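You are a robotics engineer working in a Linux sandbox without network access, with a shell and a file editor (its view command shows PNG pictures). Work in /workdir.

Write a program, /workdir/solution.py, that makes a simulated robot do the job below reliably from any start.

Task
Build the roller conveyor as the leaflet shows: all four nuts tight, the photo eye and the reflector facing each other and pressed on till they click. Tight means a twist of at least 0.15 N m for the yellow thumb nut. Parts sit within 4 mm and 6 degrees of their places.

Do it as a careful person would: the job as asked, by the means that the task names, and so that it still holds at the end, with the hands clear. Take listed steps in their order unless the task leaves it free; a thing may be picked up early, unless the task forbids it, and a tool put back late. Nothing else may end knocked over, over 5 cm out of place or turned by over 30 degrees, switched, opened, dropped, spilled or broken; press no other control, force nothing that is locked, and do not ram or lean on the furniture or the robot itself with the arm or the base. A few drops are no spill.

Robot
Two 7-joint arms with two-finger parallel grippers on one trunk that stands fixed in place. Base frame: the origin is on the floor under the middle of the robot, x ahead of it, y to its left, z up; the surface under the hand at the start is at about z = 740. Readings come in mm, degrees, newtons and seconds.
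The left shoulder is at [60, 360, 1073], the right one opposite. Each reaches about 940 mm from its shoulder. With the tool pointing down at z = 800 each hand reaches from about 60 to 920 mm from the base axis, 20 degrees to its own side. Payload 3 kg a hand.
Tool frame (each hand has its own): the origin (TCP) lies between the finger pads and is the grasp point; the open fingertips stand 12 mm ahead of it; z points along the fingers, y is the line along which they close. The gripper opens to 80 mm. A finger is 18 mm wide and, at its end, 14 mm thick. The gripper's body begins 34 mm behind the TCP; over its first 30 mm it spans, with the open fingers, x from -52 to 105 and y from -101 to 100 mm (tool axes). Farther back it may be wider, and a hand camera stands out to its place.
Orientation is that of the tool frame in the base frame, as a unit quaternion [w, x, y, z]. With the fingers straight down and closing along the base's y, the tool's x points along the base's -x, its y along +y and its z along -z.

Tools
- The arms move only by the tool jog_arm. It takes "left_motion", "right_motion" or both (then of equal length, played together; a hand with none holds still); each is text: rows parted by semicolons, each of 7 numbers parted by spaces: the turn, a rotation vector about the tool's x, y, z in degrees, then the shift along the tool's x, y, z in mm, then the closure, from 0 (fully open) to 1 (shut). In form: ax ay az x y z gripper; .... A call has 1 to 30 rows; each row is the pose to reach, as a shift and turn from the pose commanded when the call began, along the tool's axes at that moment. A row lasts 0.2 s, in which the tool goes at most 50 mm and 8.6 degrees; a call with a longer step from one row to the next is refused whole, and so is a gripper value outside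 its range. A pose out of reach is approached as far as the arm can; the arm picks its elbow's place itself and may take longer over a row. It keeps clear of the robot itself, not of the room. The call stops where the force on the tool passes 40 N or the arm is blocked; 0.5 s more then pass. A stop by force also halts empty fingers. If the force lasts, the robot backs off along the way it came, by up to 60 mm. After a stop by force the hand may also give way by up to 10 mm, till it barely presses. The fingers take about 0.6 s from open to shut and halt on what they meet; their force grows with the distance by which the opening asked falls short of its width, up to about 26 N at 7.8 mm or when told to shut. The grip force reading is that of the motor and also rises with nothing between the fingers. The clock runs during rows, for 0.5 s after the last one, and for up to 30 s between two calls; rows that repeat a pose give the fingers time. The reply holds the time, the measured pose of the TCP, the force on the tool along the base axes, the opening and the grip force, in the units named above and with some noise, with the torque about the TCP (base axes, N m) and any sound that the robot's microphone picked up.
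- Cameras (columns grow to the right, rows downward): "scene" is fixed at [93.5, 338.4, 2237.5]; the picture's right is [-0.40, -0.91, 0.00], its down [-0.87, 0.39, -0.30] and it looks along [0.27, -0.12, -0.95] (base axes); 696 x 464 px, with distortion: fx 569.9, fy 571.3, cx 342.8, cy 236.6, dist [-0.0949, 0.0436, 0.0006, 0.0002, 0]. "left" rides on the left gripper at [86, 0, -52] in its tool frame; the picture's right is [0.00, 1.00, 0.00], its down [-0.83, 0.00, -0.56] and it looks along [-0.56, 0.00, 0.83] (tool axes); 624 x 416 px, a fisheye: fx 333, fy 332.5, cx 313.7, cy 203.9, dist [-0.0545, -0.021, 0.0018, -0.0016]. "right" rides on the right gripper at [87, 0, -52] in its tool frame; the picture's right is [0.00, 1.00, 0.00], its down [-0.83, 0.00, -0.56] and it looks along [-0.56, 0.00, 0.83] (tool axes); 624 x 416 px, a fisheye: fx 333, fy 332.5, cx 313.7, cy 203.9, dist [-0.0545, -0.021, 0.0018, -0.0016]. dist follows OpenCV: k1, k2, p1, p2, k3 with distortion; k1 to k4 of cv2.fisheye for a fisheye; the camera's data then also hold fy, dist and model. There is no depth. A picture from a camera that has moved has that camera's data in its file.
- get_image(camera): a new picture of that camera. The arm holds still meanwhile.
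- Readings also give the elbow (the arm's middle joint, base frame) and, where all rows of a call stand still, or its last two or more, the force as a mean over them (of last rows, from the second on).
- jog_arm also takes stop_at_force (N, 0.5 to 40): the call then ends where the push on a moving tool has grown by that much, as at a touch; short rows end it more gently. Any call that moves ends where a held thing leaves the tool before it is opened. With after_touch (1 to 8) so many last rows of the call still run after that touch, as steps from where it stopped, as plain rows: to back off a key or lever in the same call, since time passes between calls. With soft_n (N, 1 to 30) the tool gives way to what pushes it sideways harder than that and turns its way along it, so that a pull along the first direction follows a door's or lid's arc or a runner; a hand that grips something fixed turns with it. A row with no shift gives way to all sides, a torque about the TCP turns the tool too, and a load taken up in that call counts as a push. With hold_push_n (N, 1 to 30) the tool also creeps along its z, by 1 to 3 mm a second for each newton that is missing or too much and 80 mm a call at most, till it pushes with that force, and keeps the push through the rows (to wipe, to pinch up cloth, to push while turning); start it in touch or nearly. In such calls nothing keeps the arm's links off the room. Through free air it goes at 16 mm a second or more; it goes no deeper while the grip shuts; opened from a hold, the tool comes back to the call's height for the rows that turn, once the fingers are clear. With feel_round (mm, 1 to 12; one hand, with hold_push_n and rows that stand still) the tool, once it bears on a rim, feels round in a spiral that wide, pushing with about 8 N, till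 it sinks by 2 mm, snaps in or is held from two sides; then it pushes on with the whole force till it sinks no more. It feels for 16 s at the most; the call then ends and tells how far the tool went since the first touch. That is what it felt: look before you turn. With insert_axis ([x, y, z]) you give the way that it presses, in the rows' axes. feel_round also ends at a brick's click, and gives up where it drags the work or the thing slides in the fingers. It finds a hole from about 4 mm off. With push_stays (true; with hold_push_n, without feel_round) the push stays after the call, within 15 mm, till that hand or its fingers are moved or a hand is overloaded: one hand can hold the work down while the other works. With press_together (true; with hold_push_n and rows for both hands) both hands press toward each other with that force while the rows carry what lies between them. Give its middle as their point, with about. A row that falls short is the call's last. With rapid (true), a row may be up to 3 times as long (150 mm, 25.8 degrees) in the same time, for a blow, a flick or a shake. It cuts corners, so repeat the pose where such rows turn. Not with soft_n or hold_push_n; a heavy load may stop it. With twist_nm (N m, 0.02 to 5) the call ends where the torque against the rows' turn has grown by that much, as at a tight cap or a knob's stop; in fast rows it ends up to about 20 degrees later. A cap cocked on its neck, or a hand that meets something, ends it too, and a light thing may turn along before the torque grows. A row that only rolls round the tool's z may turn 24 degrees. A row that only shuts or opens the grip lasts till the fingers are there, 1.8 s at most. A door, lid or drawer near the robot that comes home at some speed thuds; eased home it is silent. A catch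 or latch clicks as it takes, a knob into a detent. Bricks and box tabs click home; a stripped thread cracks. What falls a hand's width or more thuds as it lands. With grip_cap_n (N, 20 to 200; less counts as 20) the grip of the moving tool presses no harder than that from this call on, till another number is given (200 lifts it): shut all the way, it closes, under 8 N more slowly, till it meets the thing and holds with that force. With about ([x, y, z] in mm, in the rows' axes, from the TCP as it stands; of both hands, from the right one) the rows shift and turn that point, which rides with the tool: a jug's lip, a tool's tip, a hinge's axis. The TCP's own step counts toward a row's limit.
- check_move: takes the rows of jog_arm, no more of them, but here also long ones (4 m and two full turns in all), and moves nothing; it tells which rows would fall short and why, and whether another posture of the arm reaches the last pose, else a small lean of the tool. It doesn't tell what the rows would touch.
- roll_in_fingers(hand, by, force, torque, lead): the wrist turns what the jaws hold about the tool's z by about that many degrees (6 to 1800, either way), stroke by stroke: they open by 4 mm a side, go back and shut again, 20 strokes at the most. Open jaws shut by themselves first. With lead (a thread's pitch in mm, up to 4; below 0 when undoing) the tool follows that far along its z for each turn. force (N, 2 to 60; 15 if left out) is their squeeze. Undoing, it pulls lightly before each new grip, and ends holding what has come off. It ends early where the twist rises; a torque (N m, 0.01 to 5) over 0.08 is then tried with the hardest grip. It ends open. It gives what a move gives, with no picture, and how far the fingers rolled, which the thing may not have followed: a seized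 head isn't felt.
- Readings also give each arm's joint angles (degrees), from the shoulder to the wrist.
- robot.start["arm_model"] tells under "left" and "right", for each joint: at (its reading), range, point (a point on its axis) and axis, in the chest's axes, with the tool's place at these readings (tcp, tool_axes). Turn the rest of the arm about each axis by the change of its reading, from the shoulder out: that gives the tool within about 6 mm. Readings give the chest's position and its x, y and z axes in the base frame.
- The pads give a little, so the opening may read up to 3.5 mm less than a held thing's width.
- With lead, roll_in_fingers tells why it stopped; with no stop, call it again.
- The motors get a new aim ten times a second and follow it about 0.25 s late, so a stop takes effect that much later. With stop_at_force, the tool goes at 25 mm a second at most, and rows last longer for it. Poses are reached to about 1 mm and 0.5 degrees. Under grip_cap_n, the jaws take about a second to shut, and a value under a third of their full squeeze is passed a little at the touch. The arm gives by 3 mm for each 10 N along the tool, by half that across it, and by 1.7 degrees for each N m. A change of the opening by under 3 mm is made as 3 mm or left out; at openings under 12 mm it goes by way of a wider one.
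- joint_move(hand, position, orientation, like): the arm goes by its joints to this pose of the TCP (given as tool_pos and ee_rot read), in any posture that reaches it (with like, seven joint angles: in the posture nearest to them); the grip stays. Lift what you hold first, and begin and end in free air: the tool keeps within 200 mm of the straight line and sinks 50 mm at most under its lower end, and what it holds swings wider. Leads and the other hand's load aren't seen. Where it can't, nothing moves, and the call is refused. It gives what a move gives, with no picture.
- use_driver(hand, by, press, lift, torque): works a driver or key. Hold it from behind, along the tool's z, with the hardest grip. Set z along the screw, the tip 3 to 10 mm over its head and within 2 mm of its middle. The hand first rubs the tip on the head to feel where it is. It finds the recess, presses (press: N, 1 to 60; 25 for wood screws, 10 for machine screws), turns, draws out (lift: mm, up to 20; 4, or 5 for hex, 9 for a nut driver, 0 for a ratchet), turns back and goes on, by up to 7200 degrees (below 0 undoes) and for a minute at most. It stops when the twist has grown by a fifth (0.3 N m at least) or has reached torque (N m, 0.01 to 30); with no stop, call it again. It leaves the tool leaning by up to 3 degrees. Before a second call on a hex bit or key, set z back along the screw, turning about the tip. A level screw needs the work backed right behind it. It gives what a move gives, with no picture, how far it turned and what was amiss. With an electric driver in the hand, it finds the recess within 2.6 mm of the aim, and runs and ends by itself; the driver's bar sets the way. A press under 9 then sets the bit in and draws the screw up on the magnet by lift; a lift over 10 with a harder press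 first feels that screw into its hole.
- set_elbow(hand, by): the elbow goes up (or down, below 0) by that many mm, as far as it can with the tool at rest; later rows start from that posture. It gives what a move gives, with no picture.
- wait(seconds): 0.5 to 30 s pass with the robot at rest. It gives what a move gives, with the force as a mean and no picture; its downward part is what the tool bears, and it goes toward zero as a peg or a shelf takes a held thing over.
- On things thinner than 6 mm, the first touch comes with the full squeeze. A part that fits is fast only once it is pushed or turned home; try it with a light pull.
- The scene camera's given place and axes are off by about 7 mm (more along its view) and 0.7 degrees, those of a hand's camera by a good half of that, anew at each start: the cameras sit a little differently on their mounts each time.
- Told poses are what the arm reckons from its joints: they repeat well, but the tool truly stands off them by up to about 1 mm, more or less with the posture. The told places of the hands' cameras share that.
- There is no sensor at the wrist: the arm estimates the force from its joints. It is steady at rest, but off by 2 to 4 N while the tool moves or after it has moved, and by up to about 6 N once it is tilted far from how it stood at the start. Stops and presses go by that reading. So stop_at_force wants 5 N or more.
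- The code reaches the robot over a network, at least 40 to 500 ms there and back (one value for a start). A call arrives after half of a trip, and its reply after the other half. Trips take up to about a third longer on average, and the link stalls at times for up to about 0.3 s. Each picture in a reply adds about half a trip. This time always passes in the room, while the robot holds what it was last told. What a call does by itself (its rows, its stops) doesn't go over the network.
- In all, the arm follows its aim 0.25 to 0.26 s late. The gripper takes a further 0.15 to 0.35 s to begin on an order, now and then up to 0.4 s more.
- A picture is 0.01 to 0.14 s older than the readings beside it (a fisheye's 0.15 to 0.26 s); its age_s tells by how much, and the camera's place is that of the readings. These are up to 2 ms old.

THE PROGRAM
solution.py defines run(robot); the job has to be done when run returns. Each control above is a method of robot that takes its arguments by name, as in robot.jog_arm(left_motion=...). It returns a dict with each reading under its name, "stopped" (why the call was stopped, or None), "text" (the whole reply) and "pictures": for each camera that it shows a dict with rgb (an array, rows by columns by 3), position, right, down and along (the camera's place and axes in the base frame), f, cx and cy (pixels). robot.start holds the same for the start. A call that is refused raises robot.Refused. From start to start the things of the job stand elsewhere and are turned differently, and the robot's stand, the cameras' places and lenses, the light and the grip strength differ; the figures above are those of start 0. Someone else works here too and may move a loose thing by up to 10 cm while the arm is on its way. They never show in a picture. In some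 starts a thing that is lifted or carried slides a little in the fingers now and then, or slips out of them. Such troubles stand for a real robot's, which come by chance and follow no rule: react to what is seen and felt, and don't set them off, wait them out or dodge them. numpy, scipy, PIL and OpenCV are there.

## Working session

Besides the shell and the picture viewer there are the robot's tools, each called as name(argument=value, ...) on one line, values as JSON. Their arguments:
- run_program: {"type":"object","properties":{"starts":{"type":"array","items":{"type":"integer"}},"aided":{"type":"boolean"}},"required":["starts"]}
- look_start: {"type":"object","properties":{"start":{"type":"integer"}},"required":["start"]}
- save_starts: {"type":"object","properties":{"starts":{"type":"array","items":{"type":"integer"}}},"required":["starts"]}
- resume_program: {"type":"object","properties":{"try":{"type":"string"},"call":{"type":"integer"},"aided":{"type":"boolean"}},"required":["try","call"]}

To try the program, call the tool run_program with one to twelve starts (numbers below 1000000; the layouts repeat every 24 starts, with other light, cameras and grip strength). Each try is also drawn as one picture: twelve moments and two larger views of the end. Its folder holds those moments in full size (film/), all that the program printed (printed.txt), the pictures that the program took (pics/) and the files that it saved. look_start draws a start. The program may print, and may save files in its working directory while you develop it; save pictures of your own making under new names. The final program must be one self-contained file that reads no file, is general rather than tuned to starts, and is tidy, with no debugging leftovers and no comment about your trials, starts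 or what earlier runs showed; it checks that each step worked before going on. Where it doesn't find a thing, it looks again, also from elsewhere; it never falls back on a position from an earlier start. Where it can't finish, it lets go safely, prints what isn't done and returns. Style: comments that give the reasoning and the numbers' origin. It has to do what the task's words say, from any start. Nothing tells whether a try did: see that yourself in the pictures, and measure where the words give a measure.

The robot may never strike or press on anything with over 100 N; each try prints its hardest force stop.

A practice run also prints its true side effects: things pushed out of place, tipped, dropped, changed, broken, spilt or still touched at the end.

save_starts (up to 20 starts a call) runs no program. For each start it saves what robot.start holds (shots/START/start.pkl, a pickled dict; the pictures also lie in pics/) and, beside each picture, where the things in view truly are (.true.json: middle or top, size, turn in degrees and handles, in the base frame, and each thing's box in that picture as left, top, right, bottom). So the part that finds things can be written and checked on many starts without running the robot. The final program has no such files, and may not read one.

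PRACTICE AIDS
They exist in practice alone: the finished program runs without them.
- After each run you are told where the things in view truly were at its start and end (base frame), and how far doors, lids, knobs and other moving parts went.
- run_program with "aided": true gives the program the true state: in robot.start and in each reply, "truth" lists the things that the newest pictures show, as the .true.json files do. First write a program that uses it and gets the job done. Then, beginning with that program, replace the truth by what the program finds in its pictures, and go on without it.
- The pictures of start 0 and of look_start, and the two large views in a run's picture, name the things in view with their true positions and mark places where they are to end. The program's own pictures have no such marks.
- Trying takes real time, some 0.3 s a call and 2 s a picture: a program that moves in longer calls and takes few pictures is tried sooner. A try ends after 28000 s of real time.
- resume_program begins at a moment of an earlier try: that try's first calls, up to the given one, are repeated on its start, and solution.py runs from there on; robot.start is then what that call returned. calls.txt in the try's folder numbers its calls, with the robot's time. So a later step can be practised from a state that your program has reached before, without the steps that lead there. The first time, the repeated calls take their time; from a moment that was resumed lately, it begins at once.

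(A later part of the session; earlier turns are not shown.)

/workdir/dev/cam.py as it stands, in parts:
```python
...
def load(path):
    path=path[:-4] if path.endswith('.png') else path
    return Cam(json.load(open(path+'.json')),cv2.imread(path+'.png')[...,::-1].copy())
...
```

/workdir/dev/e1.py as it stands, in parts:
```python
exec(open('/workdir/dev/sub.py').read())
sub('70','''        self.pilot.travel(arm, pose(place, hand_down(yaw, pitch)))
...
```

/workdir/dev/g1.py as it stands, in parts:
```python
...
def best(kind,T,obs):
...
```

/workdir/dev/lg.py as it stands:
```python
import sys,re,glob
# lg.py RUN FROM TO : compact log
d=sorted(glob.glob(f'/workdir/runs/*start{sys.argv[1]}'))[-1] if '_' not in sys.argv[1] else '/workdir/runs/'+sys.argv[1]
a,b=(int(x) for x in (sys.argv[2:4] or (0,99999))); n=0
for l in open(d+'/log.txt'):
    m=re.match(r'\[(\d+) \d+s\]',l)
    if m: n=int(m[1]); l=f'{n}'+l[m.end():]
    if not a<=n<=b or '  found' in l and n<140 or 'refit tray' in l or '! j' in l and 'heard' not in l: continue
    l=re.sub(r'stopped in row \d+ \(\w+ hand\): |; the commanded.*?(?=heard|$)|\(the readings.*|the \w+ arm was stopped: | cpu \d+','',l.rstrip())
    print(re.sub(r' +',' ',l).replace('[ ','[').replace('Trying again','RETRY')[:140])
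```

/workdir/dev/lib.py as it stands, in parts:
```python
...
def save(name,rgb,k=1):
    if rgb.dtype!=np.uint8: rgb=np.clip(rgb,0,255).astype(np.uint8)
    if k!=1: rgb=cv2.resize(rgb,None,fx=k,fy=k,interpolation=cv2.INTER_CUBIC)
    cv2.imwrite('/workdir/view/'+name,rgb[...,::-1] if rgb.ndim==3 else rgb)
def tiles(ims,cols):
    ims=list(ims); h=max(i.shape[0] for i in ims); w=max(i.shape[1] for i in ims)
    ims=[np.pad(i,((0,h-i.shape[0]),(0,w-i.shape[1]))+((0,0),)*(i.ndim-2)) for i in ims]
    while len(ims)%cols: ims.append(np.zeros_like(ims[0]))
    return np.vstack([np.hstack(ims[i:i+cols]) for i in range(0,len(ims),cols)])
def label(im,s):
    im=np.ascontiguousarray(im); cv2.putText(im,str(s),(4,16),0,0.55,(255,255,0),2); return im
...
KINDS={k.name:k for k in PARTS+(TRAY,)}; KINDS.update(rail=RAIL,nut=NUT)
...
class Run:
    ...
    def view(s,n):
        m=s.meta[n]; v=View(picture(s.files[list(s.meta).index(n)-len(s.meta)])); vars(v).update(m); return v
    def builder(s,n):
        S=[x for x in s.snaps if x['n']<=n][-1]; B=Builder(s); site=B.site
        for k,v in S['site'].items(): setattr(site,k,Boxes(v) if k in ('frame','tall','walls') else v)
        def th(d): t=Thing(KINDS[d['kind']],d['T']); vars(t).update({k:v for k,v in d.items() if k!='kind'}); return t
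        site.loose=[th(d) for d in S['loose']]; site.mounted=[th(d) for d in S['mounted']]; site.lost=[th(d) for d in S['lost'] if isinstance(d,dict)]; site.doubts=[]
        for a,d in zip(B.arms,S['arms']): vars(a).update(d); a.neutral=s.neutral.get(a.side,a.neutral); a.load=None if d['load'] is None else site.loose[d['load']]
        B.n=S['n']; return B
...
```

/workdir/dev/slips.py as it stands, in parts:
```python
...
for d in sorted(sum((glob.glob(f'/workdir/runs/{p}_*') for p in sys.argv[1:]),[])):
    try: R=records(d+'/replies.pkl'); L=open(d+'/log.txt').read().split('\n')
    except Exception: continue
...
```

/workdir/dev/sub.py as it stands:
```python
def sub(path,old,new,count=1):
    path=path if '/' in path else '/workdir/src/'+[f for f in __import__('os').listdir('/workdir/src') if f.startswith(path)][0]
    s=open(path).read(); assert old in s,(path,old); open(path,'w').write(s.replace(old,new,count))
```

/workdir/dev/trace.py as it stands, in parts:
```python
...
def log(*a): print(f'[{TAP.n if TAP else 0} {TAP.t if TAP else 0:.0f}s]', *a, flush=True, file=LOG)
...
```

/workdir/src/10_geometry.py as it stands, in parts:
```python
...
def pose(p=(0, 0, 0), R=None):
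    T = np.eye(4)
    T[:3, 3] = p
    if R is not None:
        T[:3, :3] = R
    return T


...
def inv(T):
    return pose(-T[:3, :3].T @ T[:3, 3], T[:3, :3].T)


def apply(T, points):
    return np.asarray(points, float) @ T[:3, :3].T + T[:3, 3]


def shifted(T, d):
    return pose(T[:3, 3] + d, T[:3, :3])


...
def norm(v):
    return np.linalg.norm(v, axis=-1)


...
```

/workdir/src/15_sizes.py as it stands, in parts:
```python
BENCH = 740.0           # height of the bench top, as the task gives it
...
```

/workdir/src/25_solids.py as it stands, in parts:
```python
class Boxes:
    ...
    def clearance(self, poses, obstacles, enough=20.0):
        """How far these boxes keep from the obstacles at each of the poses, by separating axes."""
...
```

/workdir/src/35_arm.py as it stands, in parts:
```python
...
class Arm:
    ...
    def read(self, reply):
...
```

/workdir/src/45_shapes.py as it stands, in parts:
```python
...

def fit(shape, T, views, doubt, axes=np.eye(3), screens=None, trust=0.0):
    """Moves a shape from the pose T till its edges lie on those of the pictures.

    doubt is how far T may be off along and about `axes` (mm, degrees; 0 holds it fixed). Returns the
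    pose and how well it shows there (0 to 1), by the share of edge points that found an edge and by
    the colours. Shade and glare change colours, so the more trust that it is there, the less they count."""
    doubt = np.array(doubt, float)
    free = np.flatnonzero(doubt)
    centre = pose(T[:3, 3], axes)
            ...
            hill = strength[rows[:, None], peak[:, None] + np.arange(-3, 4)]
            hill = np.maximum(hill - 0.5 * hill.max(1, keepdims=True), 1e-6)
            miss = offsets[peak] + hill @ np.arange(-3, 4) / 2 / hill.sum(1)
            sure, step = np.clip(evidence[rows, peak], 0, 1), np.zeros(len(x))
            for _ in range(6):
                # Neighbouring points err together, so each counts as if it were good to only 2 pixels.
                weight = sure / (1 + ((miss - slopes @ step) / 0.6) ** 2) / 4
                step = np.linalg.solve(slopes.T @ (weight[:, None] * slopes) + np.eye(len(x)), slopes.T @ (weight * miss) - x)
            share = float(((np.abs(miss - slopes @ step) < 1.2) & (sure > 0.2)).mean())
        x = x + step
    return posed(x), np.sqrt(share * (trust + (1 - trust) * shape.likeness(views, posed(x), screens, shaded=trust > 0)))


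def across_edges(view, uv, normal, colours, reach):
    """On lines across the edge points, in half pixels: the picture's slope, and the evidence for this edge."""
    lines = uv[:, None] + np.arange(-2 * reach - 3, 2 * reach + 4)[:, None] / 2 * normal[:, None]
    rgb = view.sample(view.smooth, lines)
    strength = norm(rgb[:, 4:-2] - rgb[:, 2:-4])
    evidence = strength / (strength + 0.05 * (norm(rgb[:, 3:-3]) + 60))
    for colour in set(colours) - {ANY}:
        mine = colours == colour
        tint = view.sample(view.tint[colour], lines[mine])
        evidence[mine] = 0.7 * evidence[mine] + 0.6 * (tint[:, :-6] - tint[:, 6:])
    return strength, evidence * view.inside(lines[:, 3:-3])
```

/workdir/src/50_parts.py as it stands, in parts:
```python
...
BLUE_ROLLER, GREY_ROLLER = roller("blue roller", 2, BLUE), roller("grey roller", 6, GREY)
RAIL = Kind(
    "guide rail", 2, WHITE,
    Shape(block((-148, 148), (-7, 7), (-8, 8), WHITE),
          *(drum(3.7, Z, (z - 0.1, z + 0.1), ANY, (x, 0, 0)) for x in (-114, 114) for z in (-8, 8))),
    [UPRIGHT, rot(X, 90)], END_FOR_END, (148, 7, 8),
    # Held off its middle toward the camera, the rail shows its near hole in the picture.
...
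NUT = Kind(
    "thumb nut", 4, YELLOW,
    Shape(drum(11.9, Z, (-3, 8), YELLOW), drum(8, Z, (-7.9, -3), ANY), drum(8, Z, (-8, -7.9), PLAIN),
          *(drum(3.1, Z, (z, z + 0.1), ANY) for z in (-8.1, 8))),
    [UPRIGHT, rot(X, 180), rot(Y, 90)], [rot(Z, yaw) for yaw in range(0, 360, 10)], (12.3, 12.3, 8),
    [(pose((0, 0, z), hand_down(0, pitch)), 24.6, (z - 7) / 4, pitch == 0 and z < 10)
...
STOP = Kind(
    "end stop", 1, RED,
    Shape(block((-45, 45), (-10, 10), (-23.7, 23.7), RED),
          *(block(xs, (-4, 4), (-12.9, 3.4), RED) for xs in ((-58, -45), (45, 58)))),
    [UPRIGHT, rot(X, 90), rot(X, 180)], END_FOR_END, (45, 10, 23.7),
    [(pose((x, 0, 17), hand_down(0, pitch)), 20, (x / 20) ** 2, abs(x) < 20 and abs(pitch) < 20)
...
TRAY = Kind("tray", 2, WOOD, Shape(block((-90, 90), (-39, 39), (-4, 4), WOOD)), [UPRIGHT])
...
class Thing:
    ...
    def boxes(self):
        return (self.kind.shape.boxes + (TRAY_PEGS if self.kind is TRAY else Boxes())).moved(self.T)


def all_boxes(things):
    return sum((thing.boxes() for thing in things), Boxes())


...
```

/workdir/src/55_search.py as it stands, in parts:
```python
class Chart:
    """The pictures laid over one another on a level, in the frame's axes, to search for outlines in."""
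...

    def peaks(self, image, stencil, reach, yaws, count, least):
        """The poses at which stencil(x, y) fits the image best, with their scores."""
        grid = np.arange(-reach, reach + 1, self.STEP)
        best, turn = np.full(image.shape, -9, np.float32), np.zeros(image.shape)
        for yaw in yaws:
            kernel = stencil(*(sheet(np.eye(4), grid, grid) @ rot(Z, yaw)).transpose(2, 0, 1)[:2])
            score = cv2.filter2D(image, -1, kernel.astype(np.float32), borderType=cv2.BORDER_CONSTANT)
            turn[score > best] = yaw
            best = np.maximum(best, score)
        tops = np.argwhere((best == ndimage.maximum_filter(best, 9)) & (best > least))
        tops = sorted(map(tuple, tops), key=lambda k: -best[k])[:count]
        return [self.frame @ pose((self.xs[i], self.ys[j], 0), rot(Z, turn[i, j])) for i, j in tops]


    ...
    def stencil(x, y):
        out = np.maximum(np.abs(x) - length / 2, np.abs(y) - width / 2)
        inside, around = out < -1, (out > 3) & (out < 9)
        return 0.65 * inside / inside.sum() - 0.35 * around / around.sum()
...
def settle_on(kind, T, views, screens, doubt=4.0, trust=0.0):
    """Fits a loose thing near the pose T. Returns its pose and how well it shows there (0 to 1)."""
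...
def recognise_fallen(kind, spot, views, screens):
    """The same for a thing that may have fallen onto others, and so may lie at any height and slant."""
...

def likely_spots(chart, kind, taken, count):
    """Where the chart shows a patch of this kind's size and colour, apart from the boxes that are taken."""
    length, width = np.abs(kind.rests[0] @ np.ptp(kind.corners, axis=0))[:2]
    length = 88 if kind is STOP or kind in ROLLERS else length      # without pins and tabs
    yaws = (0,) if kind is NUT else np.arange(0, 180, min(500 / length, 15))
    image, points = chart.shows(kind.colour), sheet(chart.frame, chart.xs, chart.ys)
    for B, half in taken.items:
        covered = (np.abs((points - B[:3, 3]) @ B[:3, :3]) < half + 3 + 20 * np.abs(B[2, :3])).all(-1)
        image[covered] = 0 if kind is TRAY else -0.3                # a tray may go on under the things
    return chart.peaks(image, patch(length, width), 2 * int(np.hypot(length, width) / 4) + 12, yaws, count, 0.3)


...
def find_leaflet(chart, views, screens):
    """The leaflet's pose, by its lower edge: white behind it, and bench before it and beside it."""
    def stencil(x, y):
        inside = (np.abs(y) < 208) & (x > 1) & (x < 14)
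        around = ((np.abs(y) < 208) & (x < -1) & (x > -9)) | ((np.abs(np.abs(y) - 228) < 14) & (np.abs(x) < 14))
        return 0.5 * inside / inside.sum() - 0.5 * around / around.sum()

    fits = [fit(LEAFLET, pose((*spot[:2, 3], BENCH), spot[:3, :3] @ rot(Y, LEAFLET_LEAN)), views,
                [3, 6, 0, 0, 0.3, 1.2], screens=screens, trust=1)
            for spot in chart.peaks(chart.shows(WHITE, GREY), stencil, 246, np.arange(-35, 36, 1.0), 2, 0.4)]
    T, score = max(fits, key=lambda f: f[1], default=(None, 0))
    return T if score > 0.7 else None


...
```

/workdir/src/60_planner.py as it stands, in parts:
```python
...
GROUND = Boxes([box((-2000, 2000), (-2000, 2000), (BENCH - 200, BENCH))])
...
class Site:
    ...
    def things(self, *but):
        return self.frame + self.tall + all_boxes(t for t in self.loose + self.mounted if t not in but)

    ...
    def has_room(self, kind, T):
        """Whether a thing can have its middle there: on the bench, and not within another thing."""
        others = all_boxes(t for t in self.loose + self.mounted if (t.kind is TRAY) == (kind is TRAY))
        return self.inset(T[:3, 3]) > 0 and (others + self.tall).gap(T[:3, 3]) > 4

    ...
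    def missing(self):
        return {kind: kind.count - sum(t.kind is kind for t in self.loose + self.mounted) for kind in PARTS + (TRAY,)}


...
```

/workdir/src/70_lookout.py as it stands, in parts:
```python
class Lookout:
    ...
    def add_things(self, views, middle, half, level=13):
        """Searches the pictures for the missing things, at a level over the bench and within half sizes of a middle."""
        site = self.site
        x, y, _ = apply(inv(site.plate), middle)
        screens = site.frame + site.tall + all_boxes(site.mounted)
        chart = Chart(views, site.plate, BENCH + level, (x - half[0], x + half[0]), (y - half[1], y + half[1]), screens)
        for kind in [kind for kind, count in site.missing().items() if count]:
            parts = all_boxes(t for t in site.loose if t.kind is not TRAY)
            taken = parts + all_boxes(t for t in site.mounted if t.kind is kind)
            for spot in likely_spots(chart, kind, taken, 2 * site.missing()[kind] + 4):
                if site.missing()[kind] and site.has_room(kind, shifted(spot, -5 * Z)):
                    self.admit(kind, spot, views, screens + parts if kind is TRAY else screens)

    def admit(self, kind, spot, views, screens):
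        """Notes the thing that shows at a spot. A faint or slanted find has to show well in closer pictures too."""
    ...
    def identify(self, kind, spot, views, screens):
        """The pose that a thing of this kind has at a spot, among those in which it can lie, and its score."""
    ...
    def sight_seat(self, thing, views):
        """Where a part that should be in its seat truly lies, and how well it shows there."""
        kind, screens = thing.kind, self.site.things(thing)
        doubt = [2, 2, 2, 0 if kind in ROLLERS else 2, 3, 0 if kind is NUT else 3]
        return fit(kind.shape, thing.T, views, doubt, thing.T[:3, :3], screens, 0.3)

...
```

```bash
cd /workdir; cat > dev/q2.py <<'E'
exec(open('dev/lib.py').read())
R=Run('034_start97')
B=R.builder(655); site=B.site
ns=[n for n in R.meta if 644<n<=667]; V=[R.view(n) for n in ns]; print(ns)
screens = site.frame + site.tall + all_boxes(site.mounted)
x,y,_=apply(inv(site.plate),np.array([459,197,748.]))
chart=Chart(V,site.plate,BENCH+13,(x-300,x+300),(y-300,y+300),screens)
parts = all_boxes(t for t in site.loose if t.kind is not TRAY)
taken = parts + all_boxes(t for t in site.mounted if t.kind is NUT)
print([(t.kind.name,t.T[:3,3].round()) for t in site.loose])
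for s in likely_spots(chart,NUT,taken,12):
    print(s[:3,3],site.has_room(NUT,shifted(s,-5*Z)),[ (T[:3,3],T[2,:3],sc) for T,sc in [B.lookout.identify(NUT,s,V,screens)]])
save('q.png',tiles([label(cv2.resize(v.rgb[::-1,::-1],None,fx=0.66,fy=0.66),n) for n,v in zip(ns,V)],3))
E
OMP_NUM_THREADS=1 python dev/q2.py
```

```text
[649, 652, 655, 658, 661, 664, 667]
[('end stop', array([734., -97., 764.])), ('reflector', array([ 545., -319.,  752.])), ('thumb nut', array([555., 378., 748.])), ('thumb nut', array([382., 188., 748.])), ('photo eye', array([ 498., -231.,  752.])), ('tray', array([643., 321., 744.])), ('tray', array([ 645., -311.,  744.]))]
[217.55 387.7  753.  ] False [(array([214.53, 389.93, 747.92]), array([0., 0., 1.]), 0.0)]
[328.56  45.38 753.  ] False [(array([333.87,  38.19, 751.9 ]), array([-1.,  0.,  0.]), 0.0)]
[217.3 301.7 753. ] False [(array([220.73, 297.57, 751.87]), array([-1.,  0.,  0.]), 0.0)]
[227.76 461.67 753.  ] False [(array([226.6 , 463.77, 747.91]), array([0., 0., 1.]), 0.0)]
[239.83 485.63 753.  ] False [(array([243.03, 486.98, 751.89]), array([-1.,  0.,  0.]), 0.0)]
[217.47 361.7  753.  ] False [(array([215.42, 365.59, 747.93]), array([0., 0., 1.]), 0.0)]
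[312.52  31.42 753.  ] False [(array([308.16,  30.7 , 753.87]), array([-0.87,  0.  ,  0.49]), np.float64(0.4476454458724913))]
[245.66 425.62 753.  ] False [(array([244.31, 428.99, 747.92]), array([0., 0., 1.]), 0.0)]
[243.72 445.62 753.  ] False [(array([242.45, 445.56, 747.91]), array([0., 0., 1.]), 0.0)]
[199.82 481.75 753.  ] False [(array([199.75, 481.58, 751.9 ]), array([-1.,  0.,  0.]), 0.0)]
[244.16 -92.38 753.  ] False [(array([243.13, -92.14, 747.9 ]), array([0., 0., 1.]), 0.0)]
[301.83 485.46 753.  ] False [(array([302.22, 483.3 , 751.8 ]), array([-0.93, -0.  , -0.38]), np.float64(0.19957306334986513))]
```

```bash
cd /workdir; cp -r src src_bak_1930; cat > dev/e.py <<'E'
exec(open('dev/sub.py').read())
sub('70','''            for spot in likely_spots(chart, kind, taken, 2 * site.missing()[kind] + 4):
                if site.missing()[kind] and site.has_room(kind, shifted(spot, -5 * Z)):
                    self.admit(kind, spot, views, screens + parts if kind is TRAY else screens)
''','''            spots = (spot for spot in likely_spots(chart, kind, taken) if site.has_room(kind, shifted(spot, -5 * Z)))
            for spot in islice(spots, 2 * site.missing()[kind] + 4):
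                if site.missing()[kind]:
                    self.admit(kind, spot, views, screens + parts if kind is TRAY else screens)
''')
sub('55','def likely_spots(chart, kind, taken, count):','def likely_spots(chart, kind, taken):')
sub('55',"+ 12, yaws, count, 0.3)","+ 12, yaws, 0.3)")
sub('55','''    def peaks(self, image, stencil, reach, yaws, count, least):
        """The poses at which stencil(x, y) fits the image best, with their scores."""''','''    def peaks(self, image, stencil, reach, yaws, least):
        """The poses at which stencil(x, y) fits the image, the best first."""''')
sub('55',"key=lambda k: -best[k])[:count]","key=lambda k: -best[k])")
sub('55',"np.arange(-35, 36, 1.0), 2, 0.4)]","np.arange(-35, 36, 1.0), 0.4)[:2]]")
E
python dev/e.py; grep -n "import" src/10_geometry.py; grep -n "peaks(" src/*.py; sed -n 1,30p src/10_geometry.py; cat src/25_solids.py | sed -n 60,110p
```

```text
1:from collections import Counter, namedtuple
2:from contextlib import contextmanager, suppress
3:from functools import cache, cached_property
4:from itertools import product
6:import numpy as np
7:import cv2
8:from scipy import ndimage
9:from scipy.optimize import least_squares
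10:from scipy.spatial.transform import Rotation
src/55_search.py:23:    def peaks(self, image, stencil, reach, yaws, least):
src/55_search.py:140:    return chart.peaks(image, patch(length, width), 2 * int(np.hypot(length, width) / 4) + 12, yaws, 0.3)
src/55_search.py:155:            for spot in chart.peaks(chart.shows(WHITE, GREY), stencil, 246, np.arange(-35, 36, 1.0), 0.4)[:2]]
from collections import Counter, namedtuple
from contextlib import contextmanager, suppress
from functools import cache, cached_property
from itertools import product

import numpy as np
import cv2
from scipy import ndimage
from scipy.optimize import least_squares
from scipy.spatial.transform import Rotation

X, Y, Z = np.eye(3)
CORNERS = np.array(list(product((-1, 1), repeat=3)))


def rot(axis, degrees):
    return Rotation.from_rotvec(np.asarray(axis, float) * np.radians(degrees)).as_matrix()


def turn_vector(R):
    return np.degrees(Rotation.from_matrix(R).as_rotvec())


def pose(p=(0, 0, 0), R=None):
    T = np.eye(4)
    T[:3, 3] = p
    if R is not None:
        T[:3, :3] = R
    return T

                hidden[toward] |= (enter < leave) & (leave > 0) & (enter < 1)
        return hidden.reshape(points.shape[:-1])


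def box(xs, ys, zs):
    spans = np.array([xs, ys, zs], float)
    return pose(spans.mean(1)), np.abs(spans[:, 1] - spans[:, 0]) / 2


def frame_boxes():
    items = [box((-95.5, 95.5), (-178, 178), (-PLATE_LEVEL, 0.5))]
    for s in (-1, 1):
        items.append(box((46 * s, 58 * s), (-166, 166), (28.7, BAR_TOP)))
        items.append(box((79 * s, 91 * s), (POST_Y - 8, POST_Y + 8), (0, POST_TOP)))
        items += [box((49 * s, 55 * s), (y - 3, y + 3), (BAR_TOP, STUD_TOP)) for y in STUD_Y]
        items += [box((47 * s, 57 * s), (y - 5, y + 5), (0, 28.7)) for y in (-152, 0, 152)]
    return Boxes(items)


def leaflet_boxes(T):
    """The sheet, and behind it the prop that it leans on."""
    prop = Boxes([box((20, 195), (-211, 211), (0, 35)), box((110, 195), (-211, 211), (0, 205))])
    return Boxes([box((0, 3), (-211, 211), (0, 297))]).moved(T) + prop.moved(T @ pose(R=rot(Y, -LEAFLET_LEAN)))


def hand_boxes(opening):
    """The hand in its tool frame, measured by touch. The pads are exact; the rest carries 2 mm of margin."""
    items = [box((-21, 21), (-103, 103), (-60, -32.5)), box((-26.5, 26.5), (-103, 103), (-107, -56)),
             box((-54, -20), (-19, 19), (-100, -42.5)), box((-48, 48), (-48, 48), (-215, -95)),
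             box((20, 85), (-11, 11), (-100, -69)),                                             # the camera's bracket
             (pose((93, 0, -66), rot(Y, -34)), np.array([14.5, 17, 14.5]))]                     # and its housing
    for s in (-1, 1):
        y = opening / 2
        items += [box((-9, 9), (s * y, s * (y + 14)), (-7, 12)),
                  box((-11, 11), (s * y, s * (y + 18)), (-13, -7)),
                  box((-11, 11), (s * y, s * (y + 27)), (-34, -13))]
    return Boxes(items)


def hand_screens(opening):
    """The fingers and the hand's body as its own camera sees them, a little enlarged."""
    items = [box((-25, 25), (-105, 105), (-110, -32))]
    for s in (-1, 1):
        y = opening / 2
        items += [box((-10.5, 10.5), (s * (y - 0.5), s * (y + 16)), (-9, 13.5)),
                  box((-12, 12), (s * (y + 4), s * (y + 23)), (-20, -7)),
                  box((-12, 12), (s * (y - 2), s * (y + 30)), (-34, -20))]
    return Boxes(items)
```

```bash
cd /workdir; sed -i 's/^from itertools import product/from itertools import islice, product/' src/10_geometry.py; for s in 64 107 98 102 96 106 99; do echo == $s; python dev/lg.py 034_start$s | cut -c1-110 | grep  "DROP\|GIVEN\|rejected\|checked" | awk '{k=$2$3$4; if(k!=p || $2=="DROP")print; p=k}' | head -24; done
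```

```text
== 64
135 DROP blue roller (608,-151,880) plate [-6.6 -106.6 128.6]
157 rejected blue roller (622,-171,759) 0.35
432 GIVEN UP no blue roller is to be seen
669 DROP guide rail (518,142,860) plate [-96. 186.8 108.4]
856 DROP thumb nut (533,-86,880) plate [-81.5 -41.1 128.8]
881 rejected blue roller (610,-167,751) 0.00
930 rejected thumb nut (587,-65,811) 0.66
1169 rejected blue roller (615,-146,761) 0.38
1277 GIVEN UP no thumb nut is to be seen
1292 DROP end stop (542,-292,860) plate [-72.7 -246.9 108.9]
1315 rejected blue roller (645,-133,759) 0.34
== 107
215 DROP grey roller (642,49,860) plate [-23. -6.1 109.1]
245 rejected grey roller (749,-73,751) 0.00
690 GIVEN UP no grey roller is to be seen
736 DROP guide rail (604,130,940) plate [-60.9 75.5 188.6]
758 found guide rail (522,120,783) 128 up [-0.2 1. 0.1] 0.76 checked
768 rejected grey roller (580,-48,751) 0.00
1289 rejected guide rail (587,83,748) 0.00
1298 rejected grey roller (749,-79,750) 0.00
1500 GIVEN UP no guide rail is to be seen
1515 DROP end stop (591,-89,881) plate [-73.3 -144.1 129.2]
1538 found end stop (441,-111,749) 35 up [0. 1. 0.] 0.95 checked
1548 rejected grey roller (818,-139,747) 0.00
1675 DROP photo eye (604,-193,880) plate [-60.7 -247.9 128.8]
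1776 rejected grey roller (580,70,751) 0.00
== 98
131 DROP blue roller (548,-219,860) plate [-116.6 -224.7 108.4]
482 DROP guide rail (573,-125,879) plate [-90.9 -130.7 128.1]
505 rejected guide rail (595,-66,760) 0.53
594 found guide rail (594,-84,762) 88 up [-0. 1. 0.2] 0.71 checked
594 GIVEN UP no guide rail can be reached
610 DROP end stop (612,-215,860) plate [-52.4 -219.8 108.4]
633 rejected end stop (629,-206,750) 0.00
849 GIVEN UP no end stop is to be seen
879 found end stop (637,-204,756) -130 up [-0.1 1. 0.1] 0.87 checked
955 DROP photo eye (536,-17,860) plate [-128.4 -22.2 108.5]
== 102
135 DROP blue roller (647,428,860) plate [80.7 373.8 108.5]
478 DROP guide rail (428,110,881) plate [-136.8 54.7 129.2]
500 found guide rail (394,81,746) 85 up [0. 1. 0.] 0.90 checked
631 DROP thumb nut (548,373,860) plate [-17.6 318.1 109. ]
653 found thumb nut (587,570,752) 122 up [-1. 0. 0.] 0.91 checked
1133 GIVEN UP the thumb nut could not be mounted
1149 DROP end stop (528,-107,880) plate [-36.9 -161.4 128.6]
1341 GIVEN UP no end stop is to be seen
1387 DROP reflector (521,36,980) plate [-43.6 -19. 228.3]
1435 found reflector (598,1,821) -166 up [0.3 -0.7 -0.7] 0.85 checked
1435 GIVEN UP no reflector can be reached
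== 96
187 DROP grey roller (557,-55,860) plate [-7.3 -109.7 109.1]
217 rejected grey roller (616,166,759) 0.00
748 GIVEN UP no grey roller is to be seen
775 rejected grey roller (480,-73,751) 0.00
932 DROP thumb nut (530,137,880) plate [-34.9 81.7 128.8]
963 rejected thumb nut (261,243,747) 0.37
992 found thumb nut (580,147,812) 125 up [-0.7 -0. 0.7] 0.89 checked
1084 GIVEN UP no thumb nut can be reached
1098 DROP end stop (476,-136,880) plate [-88.4 -190.9 128.5]
1232 DROP photo eye (420,-30,880) plate [-145. -85. 128.5]
1278 rejected photo eye (539,112,760) 0.00
== 106
333 DROP grey roller (616,83,880) plate [-48.6 128.7 128.7]
524 rejected grey roller (580,83,751) 0.00
853 GIVEN UP no grey roller is to be seen
917 rejected grey roller (619,121,751) 0.00
957 DROP guide rail (602,-133,940) plate [-63.5 -86.7 188.4]
980 found guide rail (493,-93,746) 72 up [0. 1. 0.] 0.76 checked
1158 DROP thumb nut (654,116,880) plate [-10.7 161.5 129.1]
1181 rejected thumb nut (373,166,749) 0.49
1504 GIVEN UP no thumb nut is to be seen
1537 rejected grey roller (644,-142,759) 0.39
1725 DROP end stop (628,-273,880) plate [-37.7 -227.4 128.6]
1748 rejected grey roller (683,-213,748) 0.00
== 99
439 DROP guide rail (376,39,860) plate [-138.8 33.2 108.5]
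550 DROP thumb nut (504,68,881) plate [-11.4 63. 129.6]
583 rejected thumb nut (486,71,786) 0.00
620 found thumb nut (491,64,811) -90 up [-0.8 0. 0.6] 0.82 checked
751 GIVEN UP no thumb nut can be reached
766 DROP end stop (478,-180,881) plate [-36.8 -185.5 129.2]
806 GIVEN UP no end stop can be reached
826 DROP reflector (364,6,860) plate [-151.1 1.1 108.7]
```

```bash
cd /workdir; cat > dev/q.py <<'E'
exec(open('dev/lib.py').read())
ims=[]
for run,drop in (('034_start55',129),('034_start64',135),('034_start64',856),('034_start107',215),('034_start98',610),('034_start102',1149),('034_start98',482),('034_start99',766)):
    R=Run(run)
    sn=[s['n'] for s in R.snaps if s['n']>drop]
    tri=[n for n in sn if sn.count(n)>=3]
    n=tri[0] if tri else sn[1]
    ns=[k for k in R.meta if drop<k<=n]
    print(run,drop,n,ns)
    k=ns[0] 
    ims.append(label(cv2.resize(R.view(k).rgb[::-1,::-1],None,fx=0.5,fy=0.5),f'{run[9:]} {k}'))
    k=ns[-2]
    ims.append(label(cv2.resize(R.view(k).rgb[::-1,::-1],None,fx=0.5,fy=0.5),f'{run[9:]} {k}'))
save('q.png',tiles(ims,4))
E
OMP_NUM_THREADS=1 python dev/q.py
```

```text
034_start55 129 176 [135, 138, 141, 144, 148, 151, 155, 158, 161, 164, 167, 170, 173, 176]
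034_start64 135 202 [141, 144, 147, 150, 153, 157, 160, 164, 168, 171, 174, 177, 180, 184, 187, 190, 193, 196, 199, 202]
034_start64 856 1277 [862, 865, 868, 872, 875, 878, 881, 884, 887, 890, 893, 896, 899, 902, 905, 908, 911, 914, 917, 920, 923, 926, 930, 934, 937, 940, 944, 947, 951, 957, 960, 970, 973, 976, 980, 983, 993, 1016, 1020, 1023, 1030, 1034, 1037, 1049, 1056, 1061, 1064, 1073, 1107, 1111, 1115, 1118, 1123, 1126, 1129, 1132, 1135, 1138, 1144, 1147, 1151, 1154, 1157, 1160, 1163, 1166, 1169, 1174, 1177, 1180, 1185, 1188, 1191, 1194, 1197, 1200, 1206, 1209, 1213, 1216, 1219, 1222, 1227, 1231, 1234, 1239, 1242, 1245, 1248, 1251, 1254, 1260, 1263, 1267, 1270, 1274, 1277]
034_start107 215 228 [221, 224, 228]
034_start98 610 849 [617, 620, 623, 627, 630, 633, 637, 640, 643, 646, 649, 652, 656, 661, 664, 668, 671, 674, 677, 680, 683, 686, 689, 694, 697, 700, 705, 708, 711, 714, 718, 721, 727, 730, 734, 737, 740, 743, 748, 751, 754, 757, 760, 764, 767, 770, 773, 779, 782, 786, 789, 792, 795, 800, 804, 808, 811, 814, 818, 821, 824, 827, 833, 836, 840, 843, 846, 849]
034_start102 1149 1190 [1155, 1160, 1164, 1167, 1171, 1174, 1177, 1181, 1184, 1187, 1190]
034_start98 482 585 [489, 492, 495, 498, 501, 505, 508, 511, 514, 518, 522, 526, 532, 536, 539, 543, 546, 549, 552, 556, 559, 562, 566, 570, 573, 576, 579, 582, 585]
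034_start99 766 778 [772, 775, 778]
```

View /workdir/view/q.png

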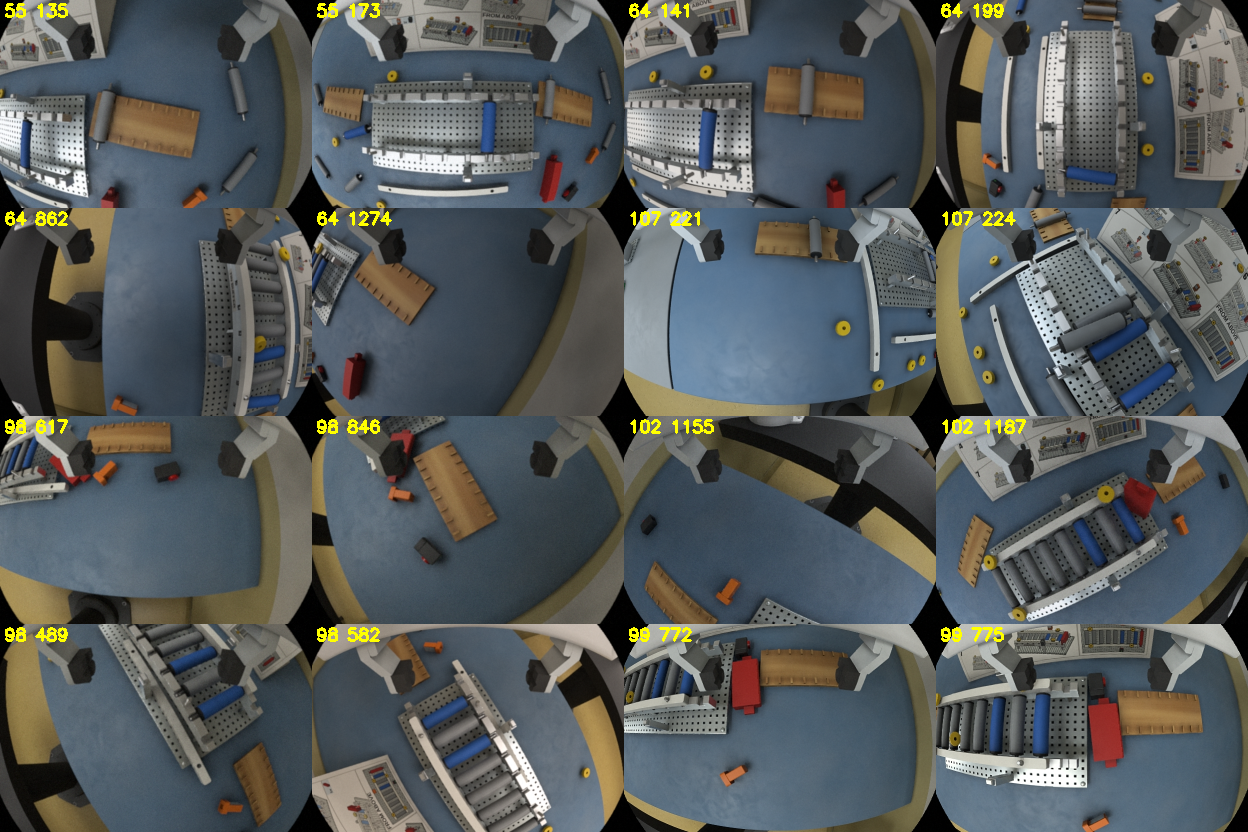

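```bash
cd /workdir; cat > dev/f1.py <<'E'
exec(open('dev/lib.py').read())
def case(run,n,kind,count=4,levels=(85,55,25)):
    R=Run(run); B=R.builder(n); site=B.site
    V=[R.view(k) for k in [k for k in R.meta if k<=n][-count:]]
    print('==',run,n,kind.name,[ (t.kind.name) for t in site.lost])
    screens = site.frame + site.tall + all_boxes(site.mounted)
    for level in levels:
        chart=Chart(V,site.plate,BENCH+level,(-130,130),(-210,210),screens)
        parts = all_boxes(t for t in site.loose if t.kind is not TRAY)
        taken = parts + all_boxes(t for t in site.mounted if t.kind is kind)
        sp=likely_spots(chart,kind,taken)
        for s in [s for s in sp if site.has_room(kind,shifted(s,-5*Z))][:3]:
            t=time.time(); T,sc=recognise_fallen(kind,s,V,screens)
            print(level,len(sp),s[:3,3].round(),'->',T[:3,3].round(),T[2,:3],'%.2f'%sc,'clear %.1f'%kind.shape.boxes.clearance(T[None], site.things() + GROUND)[0],'t %.1f'%(time.time()-t))
if __name__=='__main__':
    case('034_start55',176,BLUE_ROLLER)
    case('034_start64',202,BLUE_ROLLER)
    case('034_start102',1190,STOP)
E
OMP_NUM_THREADS=1 python dev/f1.py; sed -n 1,58p src/25_solids.py
```

```text
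== 034_start55 176 blue roller ['blue roller']
85 1 [513. -67. 825.] -> [515. -69. 807.] [0.1 0.  1. ] 0.78 clear -10.7 t 1.5
55 1 [519. -71. 795.] -> [515. -69. 807.] [ 0.09 -0.    1.  ] 0.78 clear -10.8 t 1.6
== 034_start64 202 blue roller ['blue roller']
85 1 [ 617. -167.  825.] -> [ 616. -169.  806.] [ 0.1  -0.    0.99] 0.76 clear -9.3 t 1.5
55 1 [ 617. -171.  795.] -> [ 616. -169.  806.] [ 0.11 -0.    0.99] 0.76 clear -9.3 t 1.4
25 2 [ 615. -179.  765.] -> [ 616. -169.  806.] [ 0.1  -0.    0.99] 0.76 clear -9.3 t 1.5
25 2 [ 637. -183.  765.] -> [ 616. -169.  806.] [ 0.11 -0.    0.99] 0.76 clear -9.3 t 1.5
== 034_start102 1190 end stop ['end stop']
85 1 [589. -91. 825.] -> [584. -91. 814.] [-0.36  0.05  0.93] 0.55 clear -10.8 t 1.9
55 1 [593. -91. 795.] -> [588. -96. 794.] [0.36 0.17 0.92] 0.59 clear -23.7 t 1.8
25 1 [595. -95. 765.] -> [599. -95. 766.] [ 0.25 -0.02 -0.97] 0.65 clear -20.4 t 1.7
class Boxes:
    """A set of boxes, each a pose and three half sizes: what a hand may hit and what hides things."""

    def __init__(self, items=()):
        self.items = list(items)

    def __add__(self, other):
        return Boxes(self.items + other.items)

    @cached_property
    def arrays(self):
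        return np.array([B for B, _ in self.items]).reshape(-1, 4, 4), np.array([h for _, h in self.items]).reshape(-1, 3)

    def moved(self, T):
        return Boxes((T @ B, half) for B, half in self.items)

    def near(self, point, reach):
        B, half = self.arrays
        outside = np.abs(np.einsum("kj,kji->ki", point - B[:, :3, 3], B[:, :3, :3])) - half
        return Boxes(item for item, d in zip(self.items, norm(np.maximum(outside, 0))) if d < reach)

    def gap(self, points):
        """The distance from each point to the nearest box, below zero inside one."""
        nearest = np.full(points.shape[:-1], 1e3, np.float32)
        for B, half in self.items:
            d = np.abs((points - B[:3, 3]) @ B[:3, :3]) - half
            nearest = np.minimum(nearest, norm(np.maximum(d, 0)) + np.minimum(d.max(-1), 0))
        return nearest

    def clearance(self, poses, obstacles, enough=20.0):
        """How far these boxes keep from the obstacles at each of the poses, by separating axes."""
        least = np.full(len(poses), enough)
        if not len(poses):
            return least
        A, mine = self.arrays
        A = poses[:, None] @ A
        middle = A[..., :3, 3].mean((0, 1))
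        for B, half in obstacles.near(middle, (norm(A[..., :3, 3] - middle) + norm(mine)).max() + enough).items:
            t = (A[..., :3, 3] - B[:3, 3]) @ B[:3, :3]
            n, m = np.nonzero(norm(np.maximum(np.abs(t) - half, 0)) - norm(mine) < least[:, None])
            R = A[n, m, :3, :3].transpose(0, 2, 1) @ B[:3, :3]
            axes = np.concatenate([np.broadcast_to(np.eye(3), R.shape), R] + [np.cross(e, R) for e in (X, Y, Z)], 1)
            apart = (np.abs(axes @ t[n, m, :, None]) - np.abs(axes @ R.transpose(0, 2, 1)) @ mine[m, :, None])[..., 0]
            apart = (apart - np.abs(axes) @ half - 1e-3) / (norm(axes) + 1e-6)
            np.minimum.at(least, n, apart.max(1))
        return least

    def hide(self, eye, points, grow=0.0):
        """Whether the line of sight to each point passes through a box."""
        rays = (points - eye).reshape(-1, 3)
        directions, hidden = unit(rays), np.zeros(len(rays), bool)
        for B, half in self.items:
            middle, radius = B[:3, 3] - eye, norm(half + grow)
            toward = np.flatnonzero(directions @ middle > np.sqrt(norm(middle) ** 2 - radius ** 2)
                                    if norm(middle) > radius else ~hidden)
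            if len(toward):
                start, step = -middle @ B[:3, :3], rays[toward] @ B[:3, :3] + 1e-9
                a, b = (-half - grow - start) / step, (half + grow - start) / step
```

```bash
cd /workdir; cat > dev/w1.py <<'E'
exec(open('dev/lib.py').read())
src=open('src/45_shapes.py').read()
src=src[src.index('def fit('):src.index('def across_edges')]
src=src.replace("            share = float(((np.abs(miss - slopes @ step) < 1.2) & (sure > 0.2)).mean())",
"""            found = (np.abs(miss - slopes @ step) < 1.2) & (sure > 0.2); share = found.mean()
            info = slopes[:, :2] ** 2; info = info / np.maximum(info.max(0),1e-9); scale = view_scale(views[-1], here) * doubt[:2]
            info = np.minimum((slopes[:, :2] / scale) ** 2, 1)
            LAST[:] = [share, *(found @ info), *info.sum(0)]""")
LAST=[0]*5
def view_scale(v,T): return v.focal/norm(v.eye-T[:3,3])
exec(src)
out=[]
for d in sorted(glob.glob('runs/031_*')+glob.glob('runs/034_*'))[::2]:
    R=Run(d.split('/')[-1]); L=open(d+'/log.txt').read()
    for m in re.finditer(r'\[(\d+) \d+s\]   seat (guide rail|grey roller|blue roller) ',L):
        n=int(m[1]); kind=KINDS[m[2]]
        nxt=[s for s in R.snaps if s['n']>=n]
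        if not nxt or n not in R.meta or (kind is not RAIL and n%3): continue
        B=R.builder(nxt[0]['n']); th=B.site.mounted[-1] if B.site.mounted else None
        if not th or th.kind is not kind: continue
        v=R.view(n); T0=th.T
        for sh in (0,25,-25,80,-80) if kind is RAIL else (0,20,-20):
            th.T=T0@pose((sh,0,0)); T,sc=B.lookout.sight_seat(th,[v]); out.append(('seat',kind.name,sh,sc,*LAST,d[5:],n))
    for n,m in R.meta.items():
        if m['load'] in ('guide rail',) or m['load'] and 'roller' in m['load'] and n%3==0:
            kind=KINDS[m['load']]; v=R.view(n)
            for sh in (0,25,-25,80,-80) if kind is RAIL else (0,20,-20):
                T,sc=fit(kind.shape, v.tool@m['grip']@pose((sh,0,0)), [v], [4,0.4,4,0.2,6,0.3], v.tool[:3,:3], trust=0.6); out.append(('load',kind.name,sh,sc,*LAST,d[5:],n))
    for m in re.finditer(r'\[(\d+) \d+s\] PICK \w+ (guide rail|grey roller|blue roller) \((.*?)\)',L):
        n=int(m[1]); kind=KINDS[m[2]]
        if kind is not RAIL and n%3: continue
        B=R.builder(n); p=np.array(eval(m[3]))
        ths=[t for t in B.site.loose if t.kind is kind and norm(t.T[:3,3]-p)<3]
        ks=[k for k in R.meta if k>n][:1]
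        if not ths or not ks: continue
        th=ths[0]; v=R.view(ks[0]); screens=B.site.things(th,*(t for t in B.site.loose if t.kind is TRAY))
        for sh in (0,25,-25,80,-80) if kind is RAIL else (0,20,-20):
            T,sc=settle_on(kind, th.T@pose((sh,0,0)), [v], screens, 6.0, 0.4); out.append(('bench',kind.name,sh if abs((inv(th.T)@T)[0,3])>5 or not sh else 1,sc,*LAST,d[5:],n))
pickle.dump(out,open('dev/w1.pkl','wb'))
E
time OMP_NUM_THREADS=1 python dev/w1.py; cat > dev/w2.py <<'E'
import pickle,numpy as np,collections
out=pickle.load(open('dev/w1.pkl','rb')); G=collections.defaultdict(list)
for o in out: G[o[0],o[1][-6:],o[2]].append(o)
np.set_printoptions(precision=2,suppress=True)
for k,v in sorted(G.items()):
    a=np.array([o[3:9] for o in v],float); w=((a[:,2:4]+1.5)/(a[:,4:6]+1.5)).min(1)
    print(k,len(v),'score',np.percentile(a[:,0],[0,10,50,90,100]),'worst',np.percentile(w,[0,10,50,90,100]),'n',np.median(a[:,4:6].min(1)).round(1))
E
python dev/w2.py
```

```text
('bench', 'e rail', -80) 30 score [0.66 0.67 0.74 0.86 0.97] worst [0.04 0.05 0.09 0.18 0.39] n 40.1
('bench', 'e rail', -25) 25 score [0.79 0.8  0.83 0.88 0.97] worst [0.08 0.13 0.25 0.4  0.91] n 34.5
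('bench', 'e rail', 0) 30 score [0.91 0.95 0.99 1.   1.  ] worst [0.58 0.68 0.93 1.   1.  ] n 24.5
('bench', 'e rail', 1) 7 score [0.95 0.95 0.95 1.   1.  ] worst [0.31 0.32 0.64 1.   1.  ] n 24.5
('bench', 'e rail', 25) 28 score [0.81 0.82 0.88 0.89 0.9 ] worst [0.14 0.19 0.2  0.31 0.77] n 6.5
('bench', 'e rail', 80) 30 score [0.6  0.7  0.85 0.86 0.87] worst [0.05 0.07 0.14 0.23 0.74] n 9.4
('bench', 'roller', -20) 25 score [0.52 0.53 0.59 0.66 0.69] worst [0.11 0.12 0.18 0.32 0.4 ] n 45.6
('bench', 'roller', 0) 35 score [0.82 0.86 0.9  0.92 0.95] worst [0.72 0.75 0.81 0.87 0.91] n 42.0
('bench', 'roller', 1) 27 score [0.82 0.84 0.9  0.92 0.95] worst [0.7  0.76 0.81 0.87 0.92] n 44.2
('bench', 'roller', 20) 18 score [0.52 0.53 0.59 0.65 0.66] worst [0.13 0.15 0.22 0.33 0.34] n 46.7
('load', 'e rail', -80) 27 score [0.72 0.75 0.8  0.99 1.  ] worst [0.18 0.27 0.48 0.98 1.  ] n 30.2
('load', 'e rail', -25) 27 score [0.74 0.79 0.85 0.98 1.  ] worst [0.04 0.05 0.09 0.96 1.  ] n 22.6
('load', 'e rail', 0) 27 score [0.85 0.92 0.98 1.   1.  ] worst [0.41 0.71 0.89 1.   1.  ] n 14.4
('load', 'e rail', 25) 27 score [0.63 0.74 0.99 1.   1.  ] worst [0.07 0.08 0.97 1.   1.  ] n 0.0
('load', 'e rail', 80) 27 score [0.69 0.79 0.92 0.99 1.  ] worst [0.3  0.42 0.86 0.99 1.  ] n 0.2
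('load', 'roller', -20) 47 score [0.48 0.54 0.61 0.7  0.78] worst [0.13 0.22 0.34 0.46 0.65] n 27.8
('load', 'roller', 0) 47 score [0.73 0.77 0.81 0.86 0.9 ] worst [0.41 0.49 0.57 0.66 0.68] n 34.4
('load', 'roller', 20) 47 score [0.48 0.54 0.61 0.7  0.83] worst [0.14 0.18 0.33 0.48 0.64] n 25.3
('seat', 'e rail', -80) 23 score [0.67 0.7  0.77 0.86 0.87] worst [0.04 0.05 0.06 0.27 0.27] n 35.3
('seat', 'e rail', -25) 23 score [0.81 0.81 0.84 0.9  0.93] worst [0.08 0.08 0.15 0.8  0.88] n 27.4
('seat', 'e rail', 0) 23 score [0.87 0.96 0.99 1.   1.  ] worst [0.58 0.86 0.98 1.   1.  ] n 13.3
('seat', 'e rail', 25) 23 score [0.77 0.82 0.89 0.9  0.93] worst [0.08 0.09 0.36 0.42 0.47] n 2.9
('seat', 'e rail', 80) 23 score [0.71 0.78 0.86 0.86 0.87] worst [0.05 0.07 0.25 0.26 0.3 ] n 4.6
('seat', 'roller', -20) 29 score [0.46 0.5  0.57 0.65 0.7 ] worst [0.12 0.19 0.28 0.4  0.46] n 31.6
('seat', 'roller', 0) 29 score [0.76 0.8  0.87 0.91 0.93] worst [0.46 0.58 0.69 0.86 0.91] n 31.7
('seat', 'roller', 20) 29 score [0.43 0.45 0.54 0.65 0.72] worst [0.08 0.09 0.19 0.32 0.56] n 39.2
real	0m38.067s
user	0m31.678s
sys	0m1.737s
```

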